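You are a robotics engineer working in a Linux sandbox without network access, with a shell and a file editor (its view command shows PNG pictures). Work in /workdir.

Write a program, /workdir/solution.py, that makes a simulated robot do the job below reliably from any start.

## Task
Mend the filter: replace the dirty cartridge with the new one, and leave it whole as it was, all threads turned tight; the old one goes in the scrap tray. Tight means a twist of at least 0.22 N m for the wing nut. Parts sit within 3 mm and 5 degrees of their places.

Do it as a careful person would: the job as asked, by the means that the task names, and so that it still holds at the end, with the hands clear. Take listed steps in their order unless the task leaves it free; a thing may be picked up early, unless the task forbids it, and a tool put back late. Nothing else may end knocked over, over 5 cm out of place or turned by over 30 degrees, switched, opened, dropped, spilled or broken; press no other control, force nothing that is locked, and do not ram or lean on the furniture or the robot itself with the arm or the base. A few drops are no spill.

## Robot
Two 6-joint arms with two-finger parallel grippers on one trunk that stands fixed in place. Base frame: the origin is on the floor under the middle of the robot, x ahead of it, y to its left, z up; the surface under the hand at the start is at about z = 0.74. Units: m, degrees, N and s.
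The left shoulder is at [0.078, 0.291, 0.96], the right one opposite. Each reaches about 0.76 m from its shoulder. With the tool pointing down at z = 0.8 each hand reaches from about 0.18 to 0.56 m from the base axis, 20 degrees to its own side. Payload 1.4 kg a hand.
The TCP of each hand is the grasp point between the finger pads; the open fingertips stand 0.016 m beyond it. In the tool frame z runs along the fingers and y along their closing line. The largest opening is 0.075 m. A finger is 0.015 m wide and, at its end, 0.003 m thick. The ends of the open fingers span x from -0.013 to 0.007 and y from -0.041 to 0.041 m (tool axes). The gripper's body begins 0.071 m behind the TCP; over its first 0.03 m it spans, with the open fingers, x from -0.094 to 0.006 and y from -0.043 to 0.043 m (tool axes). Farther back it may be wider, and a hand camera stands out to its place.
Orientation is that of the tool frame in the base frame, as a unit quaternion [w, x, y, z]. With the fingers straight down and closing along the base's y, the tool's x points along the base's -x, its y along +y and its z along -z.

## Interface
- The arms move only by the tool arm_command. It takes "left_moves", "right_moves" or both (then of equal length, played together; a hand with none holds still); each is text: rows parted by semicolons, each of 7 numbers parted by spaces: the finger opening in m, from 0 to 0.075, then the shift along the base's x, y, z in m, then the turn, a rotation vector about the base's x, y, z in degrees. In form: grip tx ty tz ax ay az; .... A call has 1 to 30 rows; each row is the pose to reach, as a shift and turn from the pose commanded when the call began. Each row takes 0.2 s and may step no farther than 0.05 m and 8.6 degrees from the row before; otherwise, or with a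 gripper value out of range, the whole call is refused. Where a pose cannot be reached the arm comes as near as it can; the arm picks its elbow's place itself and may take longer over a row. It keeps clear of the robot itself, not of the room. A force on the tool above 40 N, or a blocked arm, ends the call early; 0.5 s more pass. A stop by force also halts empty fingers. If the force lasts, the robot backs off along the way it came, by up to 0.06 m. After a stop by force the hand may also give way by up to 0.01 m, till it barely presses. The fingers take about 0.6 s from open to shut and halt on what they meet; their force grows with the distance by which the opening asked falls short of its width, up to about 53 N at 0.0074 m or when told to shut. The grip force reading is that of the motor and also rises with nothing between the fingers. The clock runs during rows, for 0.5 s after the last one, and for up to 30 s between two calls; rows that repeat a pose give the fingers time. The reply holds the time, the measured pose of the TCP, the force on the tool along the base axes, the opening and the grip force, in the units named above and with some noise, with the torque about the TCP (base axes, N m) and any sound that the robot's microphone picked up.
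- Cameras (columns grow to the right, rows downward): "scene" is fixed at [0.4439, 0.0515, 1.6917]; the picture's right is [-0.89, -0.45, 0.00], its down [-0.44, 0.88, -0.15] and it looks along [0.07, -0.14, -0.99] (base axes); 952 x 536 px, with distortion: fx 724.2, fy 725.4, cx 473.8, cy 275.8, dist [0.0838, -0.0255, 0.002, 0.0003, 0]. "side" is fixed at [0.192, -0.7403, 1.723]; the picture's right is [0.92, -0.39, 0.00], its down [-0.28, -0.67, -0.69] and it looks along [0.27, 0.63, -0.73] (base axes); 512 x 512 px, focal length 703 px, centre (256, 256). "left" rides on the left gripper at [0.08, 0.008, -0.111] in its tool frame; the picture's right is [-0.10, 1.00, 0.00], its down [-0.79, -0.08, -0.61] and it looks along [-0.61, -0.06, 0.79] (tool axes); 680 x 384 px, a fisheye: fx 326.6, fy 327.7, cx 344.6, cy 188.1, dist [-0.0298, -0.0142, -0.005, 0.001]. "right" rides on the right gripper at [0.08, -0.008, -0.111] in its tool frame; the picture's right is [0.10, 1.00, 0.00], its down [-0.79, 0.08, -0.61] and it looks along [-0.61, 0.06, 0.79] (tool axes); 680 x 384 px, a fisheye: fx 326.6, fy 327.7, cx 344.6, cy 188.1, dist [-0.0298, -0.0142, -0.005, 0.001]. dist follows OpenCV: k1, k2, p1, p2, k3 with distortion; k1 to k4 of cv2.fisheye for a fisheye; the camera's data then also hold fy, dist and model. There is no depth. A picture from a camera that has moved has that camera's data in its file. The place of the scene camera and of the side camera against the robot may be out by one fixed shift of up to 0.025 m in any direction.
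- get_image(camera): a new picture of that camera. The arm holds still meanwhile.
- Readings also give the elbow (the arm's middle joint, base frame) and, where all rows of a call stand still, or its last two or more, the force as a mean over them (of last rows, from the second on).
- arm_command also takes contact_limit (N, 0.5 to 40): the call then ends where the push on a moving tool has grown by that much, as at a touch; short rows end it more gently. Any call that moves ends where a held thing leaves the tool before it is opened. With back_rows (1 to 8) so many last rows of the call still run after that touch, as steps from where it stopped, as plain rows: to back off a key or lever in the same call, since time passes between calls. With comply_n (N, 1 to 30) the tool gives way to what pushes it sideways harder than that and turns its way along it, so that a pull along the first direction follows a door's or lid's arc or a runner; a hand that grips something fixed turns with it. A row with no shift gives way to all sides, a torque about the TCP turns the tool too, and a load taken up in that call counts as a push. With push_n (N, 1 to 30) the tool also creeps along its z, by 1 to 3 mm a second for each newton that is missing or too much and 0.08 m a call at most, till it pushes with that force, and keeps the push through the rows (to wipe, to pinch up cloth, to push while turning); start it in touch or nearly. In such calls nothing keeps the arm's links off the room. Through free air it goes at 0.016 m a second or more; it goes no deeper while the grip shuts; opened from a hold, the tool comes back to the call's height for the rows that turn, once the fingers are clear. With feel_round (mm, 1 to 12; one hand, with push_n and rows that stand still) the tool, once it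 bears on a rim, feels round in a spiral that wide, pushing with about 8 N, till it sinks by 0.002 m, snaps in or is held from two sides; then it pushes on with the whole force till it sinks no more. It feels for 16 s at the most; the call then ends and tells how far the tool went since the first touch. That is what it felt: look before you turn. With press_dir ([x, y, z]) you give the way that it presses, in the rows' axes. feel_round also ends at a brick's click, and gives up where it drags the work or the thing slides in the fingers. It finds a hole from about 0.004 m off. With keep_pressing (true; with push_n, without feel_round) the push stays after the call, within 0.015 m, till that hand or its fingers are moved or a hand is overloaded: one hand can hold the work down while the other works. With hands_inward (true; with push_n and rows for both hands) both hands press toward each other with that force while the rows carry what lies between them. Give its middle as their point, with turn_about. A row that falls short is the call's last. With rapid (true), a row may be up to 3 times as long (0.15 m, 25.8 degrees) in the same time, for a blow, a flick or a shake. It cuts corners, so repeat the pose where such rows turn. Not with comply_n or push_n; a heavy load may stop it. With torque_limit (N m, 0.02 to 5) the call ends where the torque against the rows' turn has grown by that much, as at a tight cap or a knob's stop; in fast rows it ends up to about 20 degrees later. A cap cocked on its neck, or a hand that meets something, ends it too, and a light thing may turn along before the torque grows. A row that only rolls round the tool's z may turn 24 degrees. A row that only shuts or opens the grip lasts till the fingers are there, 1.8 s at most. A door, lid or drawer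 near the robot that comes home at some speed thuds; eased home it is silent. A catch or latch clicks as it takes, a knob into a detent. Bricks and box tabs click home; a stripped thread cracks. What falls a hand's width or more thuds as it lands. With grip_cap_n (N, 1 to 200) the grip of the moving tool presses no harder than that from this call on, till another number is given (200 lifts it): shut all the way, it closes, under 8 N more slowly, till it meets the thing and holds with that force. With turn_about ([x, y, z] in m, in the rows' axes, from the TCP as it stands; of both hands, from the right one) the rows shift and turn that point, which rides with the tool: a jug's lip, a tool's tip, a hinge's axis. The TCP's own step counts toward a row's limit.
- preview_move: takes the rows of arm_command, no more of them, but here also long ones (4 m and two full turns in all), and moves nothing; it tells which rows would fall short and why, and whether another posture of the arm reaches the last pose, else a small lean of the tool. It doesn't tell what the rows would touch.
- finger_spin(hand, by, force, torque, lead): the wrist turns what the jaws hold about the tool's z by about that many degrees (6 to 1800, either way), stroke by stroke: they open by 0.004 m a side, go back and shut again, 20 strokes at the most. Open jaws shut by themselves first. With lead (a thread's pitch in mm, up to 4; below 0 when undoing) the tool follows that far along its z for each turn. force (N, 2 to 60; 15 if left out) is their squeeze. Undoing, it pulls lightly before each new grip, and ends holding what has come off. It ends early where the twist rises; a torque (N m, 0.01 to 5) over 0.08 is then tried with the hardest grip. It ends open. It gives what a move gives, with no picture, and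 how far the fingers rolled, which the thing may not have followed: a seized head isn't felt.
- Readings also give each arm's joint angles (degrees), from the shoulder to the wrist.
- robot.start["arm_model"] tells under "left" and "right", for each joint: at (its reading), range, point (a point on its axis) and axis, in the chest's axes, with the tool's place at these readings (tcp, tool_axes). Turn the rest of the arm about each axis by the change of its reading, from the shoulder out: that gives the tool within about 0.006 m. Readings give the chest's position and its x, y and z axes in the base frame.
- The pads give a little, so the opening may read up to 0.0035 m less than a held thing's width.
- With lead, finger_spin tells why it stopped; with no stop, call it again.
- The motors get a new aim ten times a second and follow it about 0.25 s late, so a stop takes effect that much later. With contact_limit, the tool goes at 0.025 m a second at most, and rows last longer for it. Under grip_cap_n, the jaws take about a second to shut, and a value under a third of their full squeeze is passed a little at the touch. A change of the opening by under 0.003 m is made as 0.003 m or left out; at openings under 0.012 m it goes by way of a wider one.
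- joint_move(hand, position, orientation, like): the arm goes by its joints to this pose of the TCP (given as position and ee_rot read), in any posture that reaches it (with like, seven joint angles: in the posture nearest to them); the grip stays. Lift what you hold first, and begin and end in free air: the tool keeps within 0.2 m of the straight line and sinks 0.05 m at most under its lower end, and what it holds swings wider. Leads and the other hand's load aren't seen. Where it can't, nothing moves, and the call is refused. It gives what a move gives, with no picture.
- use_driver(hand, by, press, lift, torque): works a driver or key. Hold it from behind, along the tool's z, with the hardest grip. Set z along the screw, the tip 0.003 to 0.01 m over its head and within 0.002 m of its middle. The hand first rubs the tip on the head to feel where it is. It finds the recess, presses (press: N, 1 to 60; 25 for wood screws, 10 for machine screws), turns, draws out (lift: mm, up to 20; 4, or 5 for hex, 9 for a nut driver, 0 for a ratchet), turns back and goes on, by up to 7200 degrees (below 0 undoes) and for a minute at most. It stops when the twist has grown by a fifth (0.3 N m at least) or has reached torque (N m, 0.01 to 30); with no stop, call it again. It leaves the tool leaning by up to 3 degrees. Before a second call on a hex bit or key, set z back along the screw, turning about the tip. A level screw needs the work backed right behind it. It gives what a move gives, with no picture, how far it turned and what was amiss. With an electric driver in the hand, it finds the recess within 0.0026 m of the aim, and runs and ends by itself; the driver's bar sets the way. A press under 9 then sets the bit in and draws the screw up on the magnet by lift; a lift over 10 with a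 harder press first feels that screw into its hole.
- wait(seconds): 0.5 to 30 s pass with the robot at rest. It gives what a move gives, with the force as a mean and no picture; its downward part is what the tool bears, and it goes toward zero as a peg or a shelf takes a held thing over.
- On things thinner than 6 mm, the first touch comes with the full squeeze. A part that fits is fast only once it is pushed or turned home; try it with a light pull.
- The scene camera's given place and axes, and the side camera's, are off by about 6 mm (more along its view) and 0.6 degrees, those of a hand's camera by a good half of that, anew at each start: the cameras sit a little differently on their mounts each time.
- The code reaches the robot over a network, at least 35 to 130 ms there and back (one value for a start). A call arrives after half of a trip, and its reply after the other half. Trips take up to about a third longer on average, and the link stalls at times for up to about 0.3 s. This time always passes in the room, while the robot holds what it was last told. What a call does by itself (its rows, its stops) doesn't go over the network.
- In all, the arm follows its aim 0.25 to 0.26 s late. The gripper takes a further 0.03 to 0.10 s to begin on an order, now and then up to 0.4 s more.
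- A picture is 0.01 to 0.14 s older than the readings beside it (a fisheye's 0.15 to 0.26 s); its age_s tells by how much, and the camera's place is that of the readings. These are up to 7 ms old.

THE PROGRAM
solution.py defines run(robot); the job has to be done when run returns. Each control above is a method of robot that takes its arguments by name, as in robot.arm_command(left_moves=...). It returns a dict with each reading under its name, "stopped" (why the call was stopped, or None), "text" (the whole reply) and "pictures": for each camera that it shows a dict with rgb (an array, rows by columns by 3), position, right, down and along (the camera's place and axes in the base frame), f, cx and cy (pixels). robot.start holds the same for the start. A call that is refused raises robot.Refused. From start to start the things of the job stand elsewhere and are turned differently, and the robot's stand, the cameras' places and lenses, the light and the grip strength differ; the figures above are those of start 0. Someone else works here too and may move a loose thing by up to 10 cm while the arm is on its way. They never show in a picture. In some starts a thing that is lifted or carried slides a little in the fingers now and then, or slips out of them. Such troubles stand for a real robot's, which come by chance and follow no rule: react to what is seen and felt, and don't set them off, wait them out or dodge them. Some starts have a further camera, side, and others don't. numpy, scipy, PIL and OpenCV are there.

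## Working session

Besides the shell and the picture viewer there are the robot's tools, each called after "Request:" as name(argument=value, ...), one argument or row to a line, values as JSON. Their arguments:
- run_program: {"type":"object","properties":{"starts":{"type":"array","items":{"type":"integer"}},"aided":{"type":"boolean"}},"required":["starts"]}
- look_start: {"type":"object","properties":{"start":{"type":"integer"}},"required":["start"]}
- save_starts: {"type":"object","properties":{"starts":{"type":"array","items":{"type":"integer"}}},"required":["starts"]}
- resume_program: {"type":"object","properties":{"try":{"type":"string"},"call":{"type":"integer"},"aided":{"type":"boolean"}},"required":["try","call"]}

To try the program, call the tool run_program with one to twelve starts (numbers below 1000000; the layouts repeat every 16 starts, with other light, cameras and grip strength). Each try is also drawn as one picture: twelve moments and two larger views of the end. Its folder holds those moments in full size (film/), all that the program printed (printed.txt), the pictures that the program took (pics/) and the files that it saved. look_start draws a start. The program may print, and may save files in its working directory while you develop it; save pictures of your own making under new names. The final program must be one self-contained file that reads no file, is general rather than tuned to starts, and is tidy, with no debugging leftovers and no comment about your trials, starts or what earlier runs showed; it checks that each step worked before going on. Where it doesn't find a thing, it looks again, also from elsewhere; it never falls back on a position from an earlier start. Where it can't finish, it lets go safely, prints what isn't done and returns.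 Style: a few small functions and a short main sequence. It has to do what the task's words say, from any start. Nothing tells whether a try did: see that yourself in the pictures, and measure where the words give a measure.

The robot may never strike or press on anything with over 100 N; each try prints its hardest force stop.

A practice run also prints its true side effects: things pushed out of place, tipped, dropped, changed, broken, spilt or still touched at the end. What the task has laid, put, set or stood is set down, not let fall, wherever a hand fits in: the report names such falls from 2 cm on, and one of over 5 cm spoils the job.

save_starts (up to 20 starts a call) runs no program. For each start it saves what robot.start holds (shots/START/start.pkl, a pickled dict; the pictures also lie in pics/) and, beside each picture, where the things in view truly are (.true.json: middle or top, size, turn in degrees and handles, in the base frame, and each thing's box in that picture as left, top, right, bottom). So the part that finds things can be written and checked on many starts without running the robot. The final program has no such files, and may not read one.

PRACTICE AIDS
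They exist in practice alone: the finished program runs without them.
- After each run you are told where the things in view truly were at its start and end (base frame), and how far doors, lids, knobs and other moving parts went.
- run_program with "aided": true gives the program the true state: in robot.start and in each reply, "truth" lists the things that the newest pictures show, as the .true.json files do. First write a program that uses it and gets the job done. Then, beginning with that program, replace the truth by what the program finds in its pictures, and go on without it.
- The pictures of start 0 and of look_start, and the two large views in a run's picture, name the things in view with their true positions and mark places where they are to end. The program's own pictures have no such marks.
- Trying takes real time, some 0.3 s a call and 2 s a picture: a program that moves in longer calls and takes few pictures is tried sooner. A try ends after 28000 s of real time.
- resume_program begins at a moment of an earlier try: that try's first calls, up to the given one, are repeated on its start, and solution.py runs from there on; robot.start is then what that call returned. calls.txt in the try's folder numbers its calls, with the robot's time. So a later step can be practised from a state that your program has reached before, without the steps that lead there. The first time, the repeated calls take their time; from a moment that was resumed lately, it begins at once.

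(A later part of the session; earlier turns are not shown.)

```bash
cd /workdir; cat runs/012_start0/printed.txt | head -300
```

```text
first [ 0.51  0.82 -0.33] 0.4548963865619484 open 38.5 F[ 2.2 -2.5  2. ] T[0.13 0.09 0.09]
first [-0.56 -0.24 -0.84] 0.5934129092361289 open 38.5 F[-3.6  1.  -0.5] T[ 0.05 -0.09  0.13]
first [-1.17 -0.79 -0.63] 0.5415054739071081 open 38.5 F[-4.8  1.2 -1.6] T[ 0.01 -0.17  0.1 ]
first [-1.8  -0.6  -0.79] 0.06103903528756405 open 38.5 F[-7.1  2.  -2.4] T[ 0.09 -0.22  0.05]
  [694] nut wing nut [  0.18   0.15 117.41] share 0.38 marks 0.34 err [ 0.19  0.16 -0.59] tilt 0.1/0 86
CHECKPOINT k0 call 694
0 tip False -4 -92 open 17.4 F[-2.7  2.3  0.9] T[-0.07 -0.05 -0.02] ('wing nut', [500.0, 50.0, 868.0], -2.0, 0)
   end 0.5 open 15.2 F[-3.1  1.6  0. ] T[ 0.06 -0.05  0.09]
  [701] nut wing nut [  0.12  -0.02 117.46] share 0.53 marks 0.35 err [ 0.15 -0.08 -0.54] tilt 0.4/0 22
1 tip True 22 -92 open 38.5 F[ 1.9 -1.6  1.9] T[0.02 0.06 0.  ] ('wing nut', [500.0, 50.0, 868.0], -70.0, 0)
   end 0.2 open 38.5 F[-8.4  3.3 -3. ] T[ 0.04 -0.12  0.12]
  [708] nut wing nut [  0.04   0.18 117.3 ] share 0.39 marks 0.35 err [0.04 0.18 0.3 ] tilt 0.0/0 65
2 tip False -25 -92 open 15.9 F[ 3.2 -1.6  0.9] T[0.07 0.02 0.05] ('wing nut', [500.0, 50.0, 867.0], 177.0, 0)
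   end 0.6 open 15.5 F[-2.5  0.6  0.1] T[ 0.03 -0.03  0.09]
  [714] nut wing nut [  0.31   0.05 116.9 ] share 0.54 marks 0.37 err [ 0.32 -0.01 -0.1 ] tilt 0.3/0 22
3 tip True 22 -92 open 38.5 F[-2.8  3.7 -0.1] T[-0.11 -0.1  -0.05] ('wing nut', [500.0, 50.0, 867.0], 111.0, 0)
   end 0.5 open 38.5 F[-4.1  1.4 -1.6] T[ 0.06 -0.16  0.1 ]
  [721] nut wing nut [  0.22   0.06 116.68] share 0.41 marks 0.35 err [ 0.23  0.07 -0.32] tilt 0.1/0 85
CHECKPOINT k4 call 721
4 tip False -5 -92 open 16.6 F[-0.6  0.   0.3] T[0.01 0.04 0.  ] ('wing nut', [500.0, 50.0, 867.0], -3.0, 0)
   end 0.7 open 14.1 F[-6.   3.1 -2.4] T[ 0.07 -0.09  0.08]
  [728] nut wing nut [  0.32   0.07 116.41] share 0.51 marks 0.37 err [ 0.34  0.02 -0.59] tilt 0.4/0 -159
5 tip True 21 -92 open 38.5 F[ 3.  -0.9  2.3] T[ 0.02  0.07 -0.02] ('wing nut', [500.0, 50.0, 867.0], -70.0, 0)
   end 0.6 open 38.5 F[-4.   0.7 -4.4] T[ 0.05 -0.02  0.03]
  [735] nut wing nut [  0.16   0.04 116.08] share 0.36 marks 0.37 err [0.17 0.04 0.08] tilt 0.1/0 85
6 tip False -5 -92 open 16.6 F[-0.1 -0.4  0.2] T[ 0.01  0.08 -0.04] ('wing nut', [500.0, 50.0, 866.0], 177.0, 0)
   end 0.7 open 14.1 F[-12.3   6.2  -1.3] T[ 0.04 -0.22  0.14]
  [742] nut wing nut [  0.25  -0.01 115.96] share 0.47 marks 0.37 err [ 0.26 -0.09 -0.04] tilt 0.5/0 21
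7 tip True 21 -92 open 38.9 F[-1.4  2.   0. ] T[-0.06 -0.07 -0.01] ('wing nut', [500.0, 50.0, 866.0], 110.0, 0)
   end 0.8 open 38.9 F[ 5.4 -3.6 -2.5] T[ 0.06 -0.01  0.12]
  [750] nut wing nut [  0.14   0.07 115.7 ] share 0.36 marks 0.36 err [ 0.14  0.08 -0.3 ] tilt 0.0/0 86
CHECKPOINT k8 call 750
8 tip False -4 -92 open 17.8 F[ 3.  -1.2  1. ] T[0.1  0.06 0.01] ('wing nut', [500.0, 50.0, 866.0], -2.0, 0)
   end 0.6 open 17.8 F[-3.9  0.9 -4. ] T[ 0.09 -0.07  0.06]
  [758] nut wing nut [  0.11   0.03 115.51] share 0.50 marks 0.38 err [ 0.12 -0.01  0.51] tilt 0.2/0 4
9 tip True 4 -92 open 38.5 F[ 0.7 -0.7  1. ] T[-0.01  0.   -0.05] ('wing nut', [500.0, 50.0, 865.0], -88.0, 0)
   end 0.6 open 38.5 F[ 2.3 -2.6 -1.4] T[-0.03 -0.18  0.11]
  [766] nut wing nut [  0.23   0.03 114.82] share 0.37 marks 0.37 err [ 0.23  0.05 -0.18] tilt 0.1/0 85
10 tip False -5 -92 open 16.6 F[1.  0.1 0. ] T[-0.03  0.09  0.  ] ('wing nut', [500.0, 50.0, 865.0], 176.0, 0)
   end 0.8 open 14.1 F[-11.9   5.3  -2.4] T[ 0.03 -0.12  0.07]
  [774] nut wing nut [  0.22  -0.13 114.81] share 0.44 marks 0.36 err [ 0.24 -0.2  -0.19] tilt 0.5/0 22
11 tip True 22 -92 open 38.5 F[0.2 0.3 0.7] T[ 0.07  0.11 -0.03] ('wing nut', [500.0, 50.0, 865.0], 110.0, 0)
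   end 0.6 open 38.5 F[ 8.7 -3.7  1. ] T[ 0.07 -0.09  0.08]
  [782] nut wing nut [  0.29   0.16 114.39] share 0.36 marks 0.38 err [0.3  0.17 0.39] tilt 0.1/0 84
CHECKPOINT k12 call 782
12 tip False -6 -92 open 15.9 F[-1.2  0.1  0. ] T[-0.01  0.03 -0.02] ('wing nut', [500.0, 50.0, 864.0], -4.0, 0)
   end 0.7 open 13.7 F[-4.5  1.3  0.2] T[ 0.05 -0.05  0.1 ]
  [789] nut wing nut [  0.38  -0.05 114.2 ] share 0.45 marks 0.37 err [ 0.41 -0.13  0.2 ] tilt 0.5/0 20
13 tip True 20 -92 open 38.5 F[ 4.4 -2.4  1.8] T[ 0.07  0.14 -0.08] ('wing nut', [500.0, 50.0, 864.0], -71.0, 0)
   end 0.7 open 38.5 F[ 7.1 -2.3  0.4] T[-0.01 -0.02  0.07]
  [796] nut wing nut [  0.26   0.07 113.71] share 0.31 marks 0.37 err [ 0.27  0.09 -0.29] tilt 0.1/0 85
14 tip False -5 -92 open 17.0 F[-3.3  1.8  0.3] T[-0.07 -0.06 -0.04] ('wing nut', [500.0, 50.0, 864.0], 178.0, 0)
   end 0.7 open 14.8 F[-4.7  2.  -1.2] T[ 0.04 -0.07  0.06]
  [804] nut wing nut [  0.33  -0.08 113.62] share 0.44 marks 0.37 err [ 0.35 -0.16 -0.38] tilt 0.5/0 20
15 tip True 20 -92 open 38.9 F[-2.2  2.1 -0.2] T[-0.1  -0.04 -0.02] ('wing nut', [500.0, 50.0, 864.0], 109.0, 0)
   end 0.6 open 38.9 F[-2.6 -0.3 -1. ] T[ 0.03 -0.04  0.06]
  [812] nut wing nut [  0.26   0.03 113.08] share 0.28 marks 0.37 err [0.26 0.04 0.08] tilt 0.1/0 85
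CHECKPOINT k16 call 812
16 tip False -5 -92 open 17.4 F[-0.2  1.  -0.7] T[ 0.01  0.09 -0.05] ('wing nut', [500.0, 50.0, 863.0], -3.0, 0)
   end 0.7 open 14.4 F[-3.7  2.3 -1.7] T[ 0.09 -0.06  0.1 ]
  [819] nut wing nut [  0.32  -0.11 113.03] share 0.40 marks 0.37 err [ 0.35 -0.18  0.03] tilt 0.4/0 22
17 tip True 22 -92 open 38.9 F[-2.5  3.2 -0.1] T[-0.12 -0.14  0.02] ('wing nut', [500.0, 50.0, 863.0], -70.0, 0)
   end 0.4 open 38.5 F[ 6.4 -3.3  0.6] T[ 0.08 -0.27  0.15]
  [827] nut wing nut [  0.28   0.02 112.45] share 0.28 marks 0.37 err [0.28 0.04 0.45] tilt 0.1/0 85
18 tip False -5 -92 open 15.9 F[-2.4  2.   0.1] T[-0.05 -0.03 -0.03] ('wing nut', [500.0, 50.0, 862.0], 176.0, 0)
    -10 0.7 open 15.9 F[ 3.2 -2.3  0.4] T[0.09 0.04 0.08]
    -15 0.6 open 15.9 F[ 2.3 -1.8  1.2] T[0.05 0.02 0.08]
    -20 0.7 open 15.9 F[-1.5  0.1 -0.2] T[-0.01 -0.11  0.05]
    -25 0.7 open 15.5 F[-8.4  3.8 -0.5] T[-0.03 -0.02  0.08]
    -30 0.3 open 14.1 F[ 1.5 -1.8  2. ] T[ 0.05 -0.01  0.  ]
    -35 0.7 open 14.1 F[-7.1  3.6  0.5] T[-0.02 -0.1   0.13]
    -40 0.7 open 14.1 F[-6.6  3.  -0.6] T[-0.01 -0.09  0.14]
    -45 1.0 open 14.1 F[ 1.3 -0.2  2. ] T[0.05 0.05 0.12]
    -50 1.0 open 14.1 F[-1.7  0.8  0.1] T[ 0.03 -0.03  0.11]
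    -55 0.7 open 14.1 F[-11.1   5.   -2.7] T[ 0.  -0.1  0.1]
    -60 0.8 open 13.7 F[ 5.  -2.5  3.7] T[0.04 0.   0.12]
    -65 0.7 open 13.7 F[-4.3  1.7 -0.8] T[ 0.01 -0.05  0.1 ]
    -70 0.9 open 13.7 F[-4.   1.7 -0.7] T[ 0.01 -0.04  0.09]
    -75 1.0 open 13.7 F[-5.3  2.2 -0.4] T[-0.01 -0.07  0.06]
    -80 0.9 open 13.7 F[-0.8  0.5  0.2] T[ 0.04 -0.07  0.09]
    -85 0.8 open 13.7 F[-4.   2.5 -1.3] T[ 0.03 -0.04  0.09]
    -90 0.6 open 13.7 F[-4.2  1.6 -1.3] T[ 0.1  -0.02  0.09]
  [849] nut wing nut [  0.41  -0.17 112.31] share 0.40 marks 0.36 err [ 0.43 -0.22  0.31] tilt 0.3/0 -157
19 tip False -67 -92 open 17.0 F[-2.8  0.9  0.2] T[ 0.01 -0.03  0.06] ('wing nut', [500.0, 50.0, 862.0], 112.0, 0)
    -72 0.5 open 16.6 F[-5.9  2.7 -2.1] T[-0.01 -0.09  0.04]
    -77 0.5 open 15.5 F[-3.3  1.6 -1.1] T[ 0.03 -0.09  0.05]
    -82 0.4 open 14.8 F[-2.3  1.3 -0.3] T[ 0.01 -0.07  0.01]
    -87 0.6 open 13.7 F[-5.   1.2 -1.7] T[ 0.06 -0.01  0.07]
    -92 0.9 open 13.7 F[-5.6  2.4 -1.5] T[ 0.07 -0.05  0.12]
  [861] nut wing nut [  0.39  -0.27 112.31] share 0.37 marks 0.37 err [ 0.41 -0.33  0.31] tilt 0.4/0 20
CHECKPOINT k20 call 861
20 tip True 20 -92 open 38.9 F[-0.1  0.1  0.4] T[-0.12 -0.02 -0.01] ('wing nut', [500.0, 50.0, 862.0], 109.0, 0)
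    15 0.9 open 38.9 F[10.7 -6.8  0.8] T[0.12 0.08 0.17]
    10 0.7 open 38.9 F[ 2.2 -2.5 -0.4] T[-0.15 -0.09  0.12]
    5 1.1 open 38.9 F[ 2.6 -1.9 -0.3] T[-0.03  0.01  0.08]
    0 1.0 open 38.9 F[-2.5  2.  -0.3] T[-0.12 -0.08  0.05]
    -5 0.9 open 38.9 F[ 2.6 -3.1  0.5] T[-0.08 -0.06  0.08]
    -10 0.9 open 38.9 F[ 3.  -1.2  0.8] T[0.03 0.02 0.07]
    -15 0.6 open 38.5 F[ 0.9 -2.1  0.3] T[0.02 0.02 0.09]
    -20 1.0 open 38.5 F[-5.   3.2 -3.7] T[-0.1  -0.09  0.11]
    -25 0.7 open 38.5 F[ 3.9 -2.6  0.2] T[0.06 0.09 0.09]
    -30 1.1 open 38.5 F[ 2.9 -3.4 -0.2] T[-0.01  0.09  0.1 ]
    -35 0.8 open 38.5 F[-4.   1.7 -2.7] T[-0.09 -0.1   0.08]
    -40 0.9 open 38.5 F[-9.7  5.5 -3.2] T[-0.09 -0.13  0.08]
    -45 0.7 open 38.5 F[ 0.   1.  -1.3] T[-0.05  0.03  0.11]
    -50 0.8 open 38.5 F[-4.2  1.7 -1.8] T[-0.05  0.03  0.1 ]
    -55 0.8 open 38.5 F[-3.5  1.1 -1.2] T[-0.05 -0.08  0.06]
    -60 0.8 open 38.5 F[-2.4  2.1 -2.2] T[ 0.01 -0.1   0.07]
    -65 0.8 open 38.5 F[-3.7  0.6 -1.6] T[ 0.01 -0.05  0.09]
    -70 0.7 open 38.5 F[-12.6   4.9  -3.6] T[ 0.04 -0.28  0.12]
    -75 0.6 open 38.5 F[-3.5  1.4 -2.1] T[0.06 0.   0.05]
    -80 0.8 open 38.5 F[-3.1  2.  -3.2] T[ 0.04 -0.08  0.09]
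    -85 0.6 open 38.5 F[ 1.  -1.8 -1.9] T[ 0.11 -0.1   0.13]
    -90 0.4 open 38.5 F[-9.2  5.1 -4.4] T[ 0.   -0.29  0.07]
  [890] nut wing nut [  0.3    0.2  111.85] share 0.24 marks 0.36 err [ 0.3   0.21 -0.15] tilt 0.1/0 86
21 tip False -4 -92 open 16.6 F[ 5.8 -3.9  1.9] T[ 0.03  0.05 -0.04] ('wing nut', [500.0, 50.0, 862.0], 0.0, 0)
    -9 0.4 open 15.9 F[ 6.  -3.5  2.1] T[0.02 0.04 0.03]
    -14 0.6 open 15.2 F[ 2.5 -2.2  0.8] T[ 0.04 -0.06  0.03]
    -19 0.9 open 14.4 F[ 2.9 -1.5  1. ] T[0.07 0.05 0.08]
    -24 0.8 open 14.4 F[-2.   0.5 -0.2] T[0.03 0.01 0.12]
    -29 0.8 open 14.4 F[ 0.8 -0.3  0.9] T[ 0.06 -0.04  0.03]
    -34 0.7 open 14.4 F[ 5.1 -3.7  1.5] T[0.14 0.08 0.15]
    -39 0.8 open 14.4 F[-1.9  0.3  0.5] T[ 0.02 -0.06  0.1 ]
    -44 0.6 open 14.4 F[-4.9  2.3 -1.2] T[-0.03 -0.07  0.07]
    -49 0.9 open 14.4 F[-3.9  1.9 -1. ] T[-0.03 -0.06  0.1 ]
    -54 0.9 open 14.4 F[-3.   1.1 -1. ] T[ 0.   -0.09  0.13]
    -59 0.7 open 14.4 F[-6.4  3.1 -0.7] T[ 0.03 -0.1   0.12]
    -64 0.8 open 14.4 F[-8.7  4.5 -1.4] T[ 0.   -0.13  0.1 ]
    -69 0.9 open 14.4 F[ 2.9 -1.6  1.7] T[0.13 0.04 0.1 ]
    -74 0.9 open 14.1 F[-6.5  2.5 -2.7] T[ 0.03 -0.1   0.11]
    -79 0.7 open 14.1 F[-3.6  1.5 -1.3] T[ 0.01 -0.06  0.08]
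    -84 0.8 open 14.1 F[-2.4  1.7 -0.1] T[ 0.02 -0.06  0.14]
    -89 0.9 open 14.1 F[-4.4  2.   0.3] T[ 0.1  -0.06  0.1 ]
  [914] nut wing nut [  0.27  -0.21 111.86] share 0.35 marks 0.37 err [ 0.28 -0.26 -0.14] tilt 0.3/0 25
22 tip False -65 -92 open 16.6 F[ 1.3 -1.7  0.7] T[ 0.07  0.04 -0.01] ('wing nut', [500.0, 50.0, 862.0], -66.0, 0)
    -70 0.6 open 16.6 F[-3.9  2.3 -1.8] T[-0.05 -0.06  0.08]
    -75 0.7 open 16.6 F[-3.5  1.7 -2.7] T[ 0.02 -0.07  0.05]
    -80 0.7 open 16.6 F[-4.1  1.6 -1.8] T[ 0.03 -0.1   0.06]
    -85 0.6 open 16.6 F[ 0.1  0.2 -0.5] T[-0.02 -0.03  0.07]
    -90 0.5 open 16.3 F[-1.8  0.9 -0.9] T[ 0.02 -0.07  0.07]
  [926] nut wing nut [  0.45  -0.08 111.65] share 0.40 marks 0.38 err [ 0.47 -0.12 -0.35] tilt 0.3/0 2
23 tip True 2 -92 open 38.9 F[-5.4  3.2  0.3] T[ 0.   -0.09  0.05] ('wing nut', [500.0, 50.0, 862.0], -89.0, 0)
    -3 1.0 open 38.9 F[-2.4  1.2 -0.4] T[-0.05  0.03  0.08]
    -8 0.9 open 38.9 F[ 3.4 -1.5  0.1] T[-0.04 -0.02  0.14]
    -13 0.9 open 38.9 F[ 3.1 -2.1 -0.2] T[-0.08 -0.01  0.08]
    -18 0.7 open 38.9 F[ 2.3 -1.9 -0.1] T[-0.02  0.01  0.07]
    -23 0.8 open 38.9 F[ 5.9 -3.   1.4] T[0.06 0.09 0.03]
    -28 1.1 open 38.9 F[-5.4  3.2 -0.6] T[-0.07 -0.04  0.15]
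    -33 0.9 open 38.9 F[-3.3  1.8  0.1] T[-0.14 -0.07  0.07]
    -38 0.8 open 38.9 F[ 0.2 -0.7 -0.4] T[0.11 0.03 0.07]
    -43 1.0 open 38.9 F[-2.9  1.3 -1.3] T[ 0.02 -0.07  0.12]
    -48 0.8 open 38.9 F[-2.7  0.8 -0.4] T[-0.01  0.01  0.08]
    -53 0.8 open 38.9 F[-3.8  1.3 -0.8] T[ 0.03 -0.11  0.08]
    -58 0.8 open 38.9 F[-3.5  1.6 -0.3] T[ 0.06 -0.08  0.08]
    -63 0.5 open 38.9 F[-3.5  1.4 -0.6] T[-0.01 -0.06  0.02]
    -68 0.9 open 38.9 F[-3.1  1.  -0.5] T[ 0.02 -0.01  0.07]
    -73 0.8 open 38.9 F[ 9.1 -4.8 -0.1] T[ 0.03  0.04 -0.01]
    -78 0.6 open 38.9 F[-4.2  2.2 -0.6] T[-0.01 -0.03  0.07]
    -83 0.7 open 38.9 F[-2.   1.6 -1.1] T[0.01 0.08 0.11]
    -88 0.6 open 38.9 F[-3.3  1.3 -1.1] T[ 0.01 -0.13  0.09]
    -93 0.4 open 38.9 F[-5.   1.4 -1.1] T[-0.01 -0.34  0.05]
  [952] nut wing nut [  0.32   0.1  111.15] share 0.23 marks 0.38 err [0.32 0.11 0.15] tilt 0.1/0 84
CHECKPOINT k24 call 952
24 tip False -6 -92 open 16.3 F[-1.5  1.7  0.5] T[-0.03  0.   -0.03] ('wing nut', [500.0, 50.0, 861.0], 176.0, 0)
    -11 0.6 open 16.3 F[-4.1  2.2 -1.7] T[0.04 0.09 0.14]
    -16 0.8 open 16.3 F[ 1.9 -1.7  0.1] T[ 0.   -0.1   0.11]
    -21 0.9 open 16.3 F[ 2.7 -2.1  0.1] T[ 0.06 -0.03  0.06]
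    -26 0.8 open 15.5 F[ 0.5 -1.1  1. ] T[-0.03 -0.1   0.06]
    -31 0.6 open 15.2 F[ 1.5 -0.2  2.1] T[-0.01 -0.01  0.  ]
    -36 0.5 open 14.4 F[ 0.  -0.9  1.4] T[ 0.02 -0.06  0.05]
    -41 0.7 open 14.4 F[-2.7  0.8  0.3] T[ 0.03 -0.09  0.07]
    -46 1.0 open 14.4 F[-1.9  0.7  0.4] T[ 0.02 -0.1   0.08]
    -51 0.8 open 14.4 F[-2.9  1.2 -0.7] T[ 0.03 -0.03  0.12]
    -56 0.8 open 14.1 F[-4.8  1.8 -1.8] T[ 0.   -0.02  0.11]
    -61 1.1 open 14.1 F[-10.8   5.   -1.5] T[ 0.02 -0.16  0.12]
    -66 0.9 open 14.1 F[ 5.4 -2.7 -0.3] T[0.1  0.01 0.01]
    -71 1.0 open 14.1 F[-4.4  1.2 -0.6] T[ 0.   -0.16  0.07]
    -76 0.8 open 14.1 F[-5.1  2.3 -1.1] T[ 0.01 -0.13  0.08]
    -81 0.9 open 14.1 F[-0.8  1.2  0.2] T[ 0.07 -0.07  0.1 ]
    -86 0.7 open 14.1 F[-4.9  2.6 -0.7] T[ 0.05 -0.16  0.07]
    -91 0.7 open 14.1 F[ 0.1 -0.7  0.4] T[ 0.07 -0.08  0.1 ]
  [975] nut wing nut [  0.32  -0.31 111.15] share 0.36 marks 0.39 err [ 0.34 -0.37  0.15] tilt 0.4/0 24
25 tip False -66 -92 open 17.0 F[ 3.3 -1.7  1.2] T[0.08 0.07 0.03] ('wing nut', [500.0, 50.0, 861.0], 112.0, 0)
    -71 0.6 open 16.3 F[ 2.5 -1.7  0.2] T[ 0.02  0.04 -0.02]
    -76 0.3 open 15.2 F[-2.2  0.2 -1.3] T[-0.01 -0.03  0.01]
    -81 0.4 open 14.1 F[ 1.6 -0.9  2.3] T[ 0.05 -0.03  0.03]
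    -86 1.0 open 13.7 F[-4.3  2.2  0. ] T[ 0.04 -0.09  0.07]
    -91 1.0 open 13.7 F[-10.8   5.4  -2.7] T[ 0.05 -0.07  0.1 ]
  [987] nut wing nut [  0.42  -0.2  111.13] share 0.34 marks 0.38 err [ 0.43 -0.23  0.13] tilt 0.2/0 -159
26 tip True 21 -92 open 38.9 F[ 2.2 -1.5  1.6] T[0.02 0.08 0.  ] ('wing nut', [500.0, 50.0, 861.0], 111.0, 0)
    16 1.1 open 38.9 F[ 3.2 -2.7  2.8] T[ 0.   -0.05  0.11]
    11 1.7 open 38.9 F[ 3.3 -2.2  1. ] T[0.02 0.05 0.2 ]
    6 2.0 open 38.9 F[ 2.8 -2.   1.4] T[0.08 0.12 0.27]
    1 2.4 open 38.9 F[-3.2  0.7  0.3] T[-0.15 -0.1   0.33]
    -4 2.2 open 38.5 F[ 2.4 -2.7  1.1] T[0.03 0.01 0.33]
    -9 2.0 open 38.5 F[ 2.9 -2.6  1.5] T[0.06 0.04 0.25]
    -14 1.5 open 38.1 F[ 3.1 -1.8  0. ] T[0.08 0.02 0.24]
    -19 1.2 open 37.4 F[ 4.2 -3.2  1. ] T[0.21 0.05 0.12]
     # 999 arm_command stopped in row 3 (left hand): the held thing left the tool; the commanded pose is now the measured one ['stopped in row 3 (left hand): the held thing left the tool; the commanded pose is now the measured one']
    -24 0.4 open 3.0 F[ 0.4  0.9 -0.7] T[-0.02  0.11  0.02]
    -29 0.5 open 3.0 F[ 5.8 -2.6  0.8] T[0.   0.2  0.08]
    -34 0.8 open 3.0 F[ 0.1  0.3 -1.9] T[-0.15  0.    0.11]
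    -39 0.9 open 3.0 F[ 5.4 -3.1  0.4] T[-0.03  0.27  0.12]
    -44 0.4 open 3.0 F[ 1.  -0.1  0.1] T[0.   0.18 0.07]
    -49 0.4 open 3.0 F[-0.1 -1.  -1.8] T[-0.17  0.02  0.03]
    -54 0.2 open 3.0 F[-2.5  0.5 -1.4] T[-0.26  0.03  0.08]
    -59 0.2 open 3.0 F[-0.5  0.7 -1.3] T[-0.13  0.15  0.06]
    -64 0.4 open 3.0 F[ 1.1 -1.9 -0.2] T[-0.21  0.12  0.06]
    -69 0.5 open 3.0 F[-2.  -0.6 -1.3] T[-0.07  0.15  0.08]
    -74 0.2 open 3.0 F[-1.6  0.4 -1.2] T[-0.17  0.21  0.08]
    -79 0.9 open 3.0 F[-3.   0.6 -2.3] T[-0.12  0.19  0.19]
    -84 1.0 open 3.0 F[ 7.3 -5.2  0.5] T[0.15 0.36 0.22]
    -89 1.6 open 3.0 F[-2.7  0.7 -0.8] T[-0.08  0.27  0.29]
  [1015] nut wing nut [  0.48   0.02 111.07] share 0.41 marks 0.37 err [ 0.5  -0.03  0.07] tilt 0.3/0 6
27 tip True 6 -92 open 38.9 F[-10.    7.1   0.3] T[-0.17 -0.05  0.05] ('wing nut', [500.0, 50.0, 861.0], 94.0, 0)
    1 2.1 open 38.9 F[ 3.9 -3.8  1.3] T[0.18 0.04 0.36]
    -4 2.4 open 38.9 F[ 3.3 -2.6  0.4] T[0.05 0.05 0.37]
    -9 2.6 open 38.9 F[ 4.4 -3.2 -0.6] T[0.11 0.01 0.43]
    -14 1.7 open 38.5 F[ 0.4 -0.6 -0.8] T[0.04 0.01 0.25]
    -19 0.9 open 37.7 F[-3.6  1.5 -0.9] T[ 0.05 -0.03  0.05]
    -24 0.2 open 36.6 F[ 2.9 -1.8  0.5] T[-0.01 -0.01 -0.03]
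     # 1026 arm_command stopped in row 2 (left hand): the held thing left the tool; the commanded pose is now the measured one ['stopped in row 2 (left hand): the held thing left the tool; the commanded pose is now the measured one']
    -29 -0.5 open 4.4 F[-0.6  1.2  0.5] T[-0.01 -0.03 -0.03]
    -34 0.5 open 3.0 F[ 1.7 -0.4  0.2] T[-0.16 -0.13  0.04]
    -39 0.4 open 3.0 F[ 8.8 -5.8  0.6] T[0.12 0.27 0.03]
    -44 0.4 open 3.0 F[ 0.7 -1.  -0.3] T[-0.29 -0.12  0.13]
    -49 0.2 open 3.0 F[-3.7  1.2 -0.7] T[-0.05  0.18  0.1 ]
    -54 0.1 open 3.0 F[-2.2 -0.8  0.5] T[-0.25  0.05  0.07]
    -59 0.2 open 3.0 F[-1.4 -0.3 -0.4] T[-0.2   0.05  0.02]
    -64 0.1 open 3.0 F[-0.7 -0.3 -1. ] T[-0.19  0.24  0.07]
    -69 0.4 open 3.0 F[-1.5 -0.2  1.3] T[-0.25  0.12  0.08]
    -74 0.4 open 3.0 F[-2.7 -0.7 -0.5] T[-0.23  0.16  0.09]
    -79 0.9 open 3.0 F[-2.2  0.3 -0.3] T[-0.19  0.26  0.13]
    -84 1.1 open 3.0 F[-2.4 -0.1  0.3] T[-0.15  0.27  0.22]
    -89 1.4 open 3.0 F[-1.9 -1.2  0. ] T[-0.01  0.29  0.29]
  [1041] nut wing nut [  0.38   0.   111.25] share 0.44 marks 0.44 err [ 0.4  -0.01  0.25] tilt 0.1/0 4
CHECKPOINT k28 call 1041
28 tip True 4 -92 open 38.5 F[-2.7  2.7 -0.7] T[-0.08 -0.1   0.  ] ('wing nut', [500.0, 50.0, 861.0], 93.0, 0)
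    -1 2.2 open 38.5 F[-1.7  0.5 -0.5] T[ 0.07 -0.03  0.3 ]
    -6 2.9 open 38.5 F[ 2.9 -3.3  1.2] T[-0.04  0.03  0.37]
    -11 2.1 open 38.5 F[-0.2 -0.8  1.7] T[-0.04  0.07  0.35]
    -16 1.3 open 38.1 F[ 0.5  0.1 -1.4] T[ 0.02 -0.03  0.16]
    -21 1.3 open 37.4 F[ 4.3 -3.3  0.2] T[0.11 0.03 0.16]
     # 1051 arm_command stopped in row 3 (left hand): the held thing left the tool; the commanded pose is now the measured one ['stopped in row 3 (left hand): the held thing left the tool; the commanded pose is now the measured one']
    -26 -0.2 open 14.4 F[-0.6 -0.3  0. ] T[ 0.02 -0.17 -0.06]
    -31 1.2 open 3.0 F[ 5.8 -2.4 -1.2] T[-0.06  0.03  0.07]
    -36 0.8 open 3.0 F[ 0.8  0.2 -2.9] T[-0.21 -0.14  0.05]
    -41 1.2 open 3.0 F[-0.3  0.  -3.3] T[-0.27  0.    0.07]
    -46 0.6 open 3.0 F[-3.7  1.9 -1.6] T[-0.33  0.    0.07]
    -51 0.4 open 3.0 F[-0.2  0.4 -2.4] T[-0.33  0.05  0.07]
    -56 0.6 open 3.0 F[ 7.  -4.7 -2. ] T[-0.25  0.06  0.08]
    -61 0.2 open 3.0 F[ 5.  -3.9 -0.9] T[-0.13  0.24  0.04]
    -66 0.3 open 3.0 F[ 4.5 -3.7 -1.9] T[-0.15  0.23  0.06]
    -71 0.5 open 3.3 F[-1.2 -0.5 -2. ] T[-0.17  0.3   0.07]
    -76 0.7 open 3.0 F[-2.2 -1.2 -3.2] T[-0.15  0.28  0.12]
    -81 0.7 open 3.0 F[ 1.6 -2.5 -1.4] T[-0.11  0.39  0.12]
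    -86 1.4 open 3.3 F[-9.6  2.5 -2.3] T[-0.26  0.3   0.32]
    -91 1.7 open 3.3 F[-2.  -1.4 -2. ] T[-0.11  0.39  0.3 ]
  [1067] nut wing nut [  0.43   0.04 111.14] share 0.41 marks 0.42 err [0.44 0.04 0.14] tilt 0.1/0 -177
29 tip True 3 -92 open 38.5 F[-1.1 -0.1 -0.4] T[-0.01 -0.01 -0.03] ('wing nut', [500.0, 50.0, 861.0], 92.0, 0)
    -2 2.6 open 38.5 F[ 0.1 -1.4  0.4] T[ 0.07 -0.05  0.44]
    -7 2.9 open 38.9 F[ 0.9 -2.1 -0.6] T[0.03 0.   0.38]
    -12 2.4 open 38.5 F[ 3.4 -3.   1.4] T[0.   0.04 0.32]
    -17 2.2 open 38.5 F[ 3.8 -3.3  0.5] T[0.18 0.01 0.3 ]
    -22 1.3 open 37.7 F[ 1.3 -1.3 -0.3] T[0.07 0.03 0.1 ]
     # 1077 arm_command stopped in row 3 (left hand): the held thing left the tool; the commanded pose is now the measured one ['stopped in row 3 (left hand): the held thing left the tool; the commanded pose is now the measured one']
    -27 -0.3 open 11.8 F[-2.9 -0.4 -1.5] T[ 0.01 -0.01  0.  ]
     # 1078 arm_command stopped in row 1 (left hand): the held thing left the tool; the commanded pose is now the measured one ['stopped in row 1 (left hand): the held thing left the tool; the commanded pose is now the measured one']
    -32 3.7 open 3.0 F[-0.2 -0.2  0.6] T[-0.01  0.15  0.01]
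    -37 0.8 open 3.0 F[ 0.6  0.8 -2. ] T[-0.22 -0.13  0.04]
    -42 0.9 open 3.0 F[ 2.6 -1.5 -1.1] T[-0.1   0.11  0.07]
    -47 0.1 open 3.0 F[-6.3  4.4 -2. ] T[-0.29  0.01 -0.03]
    -52 0.2 open 3.0 F[-0.1 -0.2 -1.8] T[-0.03  0.12  0.04]
    -57 0.2 open 3.0 F[ 0.8 -2.1 -1.8] T[-0.15  0.15  0.01]
    -62 0.1 open 3.0 F[-1.4 -0.1 -1.9] T[-0.12  0.15  0.07]
    -67 0.1 open 3.0 F[ 3.9 -2.8 -1.2] T[-0.25  0.16  0.07]
    -72 0.4 open 3.0 F[-0.6 -1.5 -1.8] T[0.02 0.18 0.12]
    -77 0.6 open 3.0 F[-3.6 -0.8 -1.7] T[-0.02  0.19  0.15]
    -82 0.8 open 3.0 F[-1.8 -1.4 -0.9] T[-0.11  0.2   0.26]
    -87 1.0 open 3.3 F[-0.8 -2.2 -0.5] T[-0.03  0.24  0.29]
    -92 1.6 open 3.3 F[-3.4 -0.3 -2. ] T[-0.03  0.21  0.33]
  [1093] nut wing nut [  0.49  -0.11 111.1 ] share 0.38 marks 0.38 err [ 0.51 -0.14  0.1 ] tilt 0.2/0 3
30 tip True 3 -92 open 38.5 F[ 2.1 -1.7  1. ] T[ 0.02  0.06 -0.06] ('wing nut', [500.0, 50.0, 861.0], 91.0, 0)
    -2 2.3 open 38.5 F[ 1.4 -2.3  0.2] T[0.   0.06 0.34]
    -7 2.3 open 38.5 F[ 2.8 -2.3  1.2] T[0.01 0.08 0.35]
    -12 2.1 open 38.5 F[ 3.8 -2.7  2.4] T[0.1  0.   0.31]
    -17 1.2 open 38.1 F[ 0.1 -0.8  0.7] T[ 0.18 -0.02  0.22]
    -22 -0.8 open 36.6 F[ 3.3 -2.1  1.1] T[ 0.1   0.08 -0.12]
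     # 1102 arm_command stopped in row 2 (left hand): the held thing left the tool; the commanded pose is now the measured one ['stopped in row 2 (left hand): the held thing left the tool; the commanded pose is now the measured one']
    -27 -0.5 open 3.7 F[-2.   1.  -0.4] T[-0.1  -0.06  0.02]
    -32 0.8 open 3.0 F[ 1.3 -0.3 -2.9] T[-0.13 -0.1   0.07]
    -37 0.5 open 3.0 F[-2.1  0.6 -4.5] T[-0.2  -0.11  0.11]
    -42 0.3 open 3.0 F[ 0.  -0.1 -2.2] T[-0.05  0.1   0.05]
    -47 0.4 open 3.3 F[ 5.7 -1.9 -1.4] T[-0.06  0.15  0.05]
    -52 0.3 open 3.3 F[-1.1  0.6 -3. ] T[-0.17  0.03  0.08]
    -57 0.2 open 3.3 F[-1.8  0.3 -3.4] T[-0.3   0.03  0.05]
    -62 0.1 open 3.3 F[-1.5 -0.4 -2.5] T[-0.23  0.13  0.03]
    -67 0.1 open 3.3 F[-1.4  0.6 -1.9] T[-0.13  0.12  0.1 ]
    -72 0.3 open 3.3 F[-1.9 -0.4 -1.3] T[-0.19  0.12  0.1 ]
    -77 0.5 open 3.3 F[-9.8  2.5 -2.8] T[-0.18  0.07  0.12]
```

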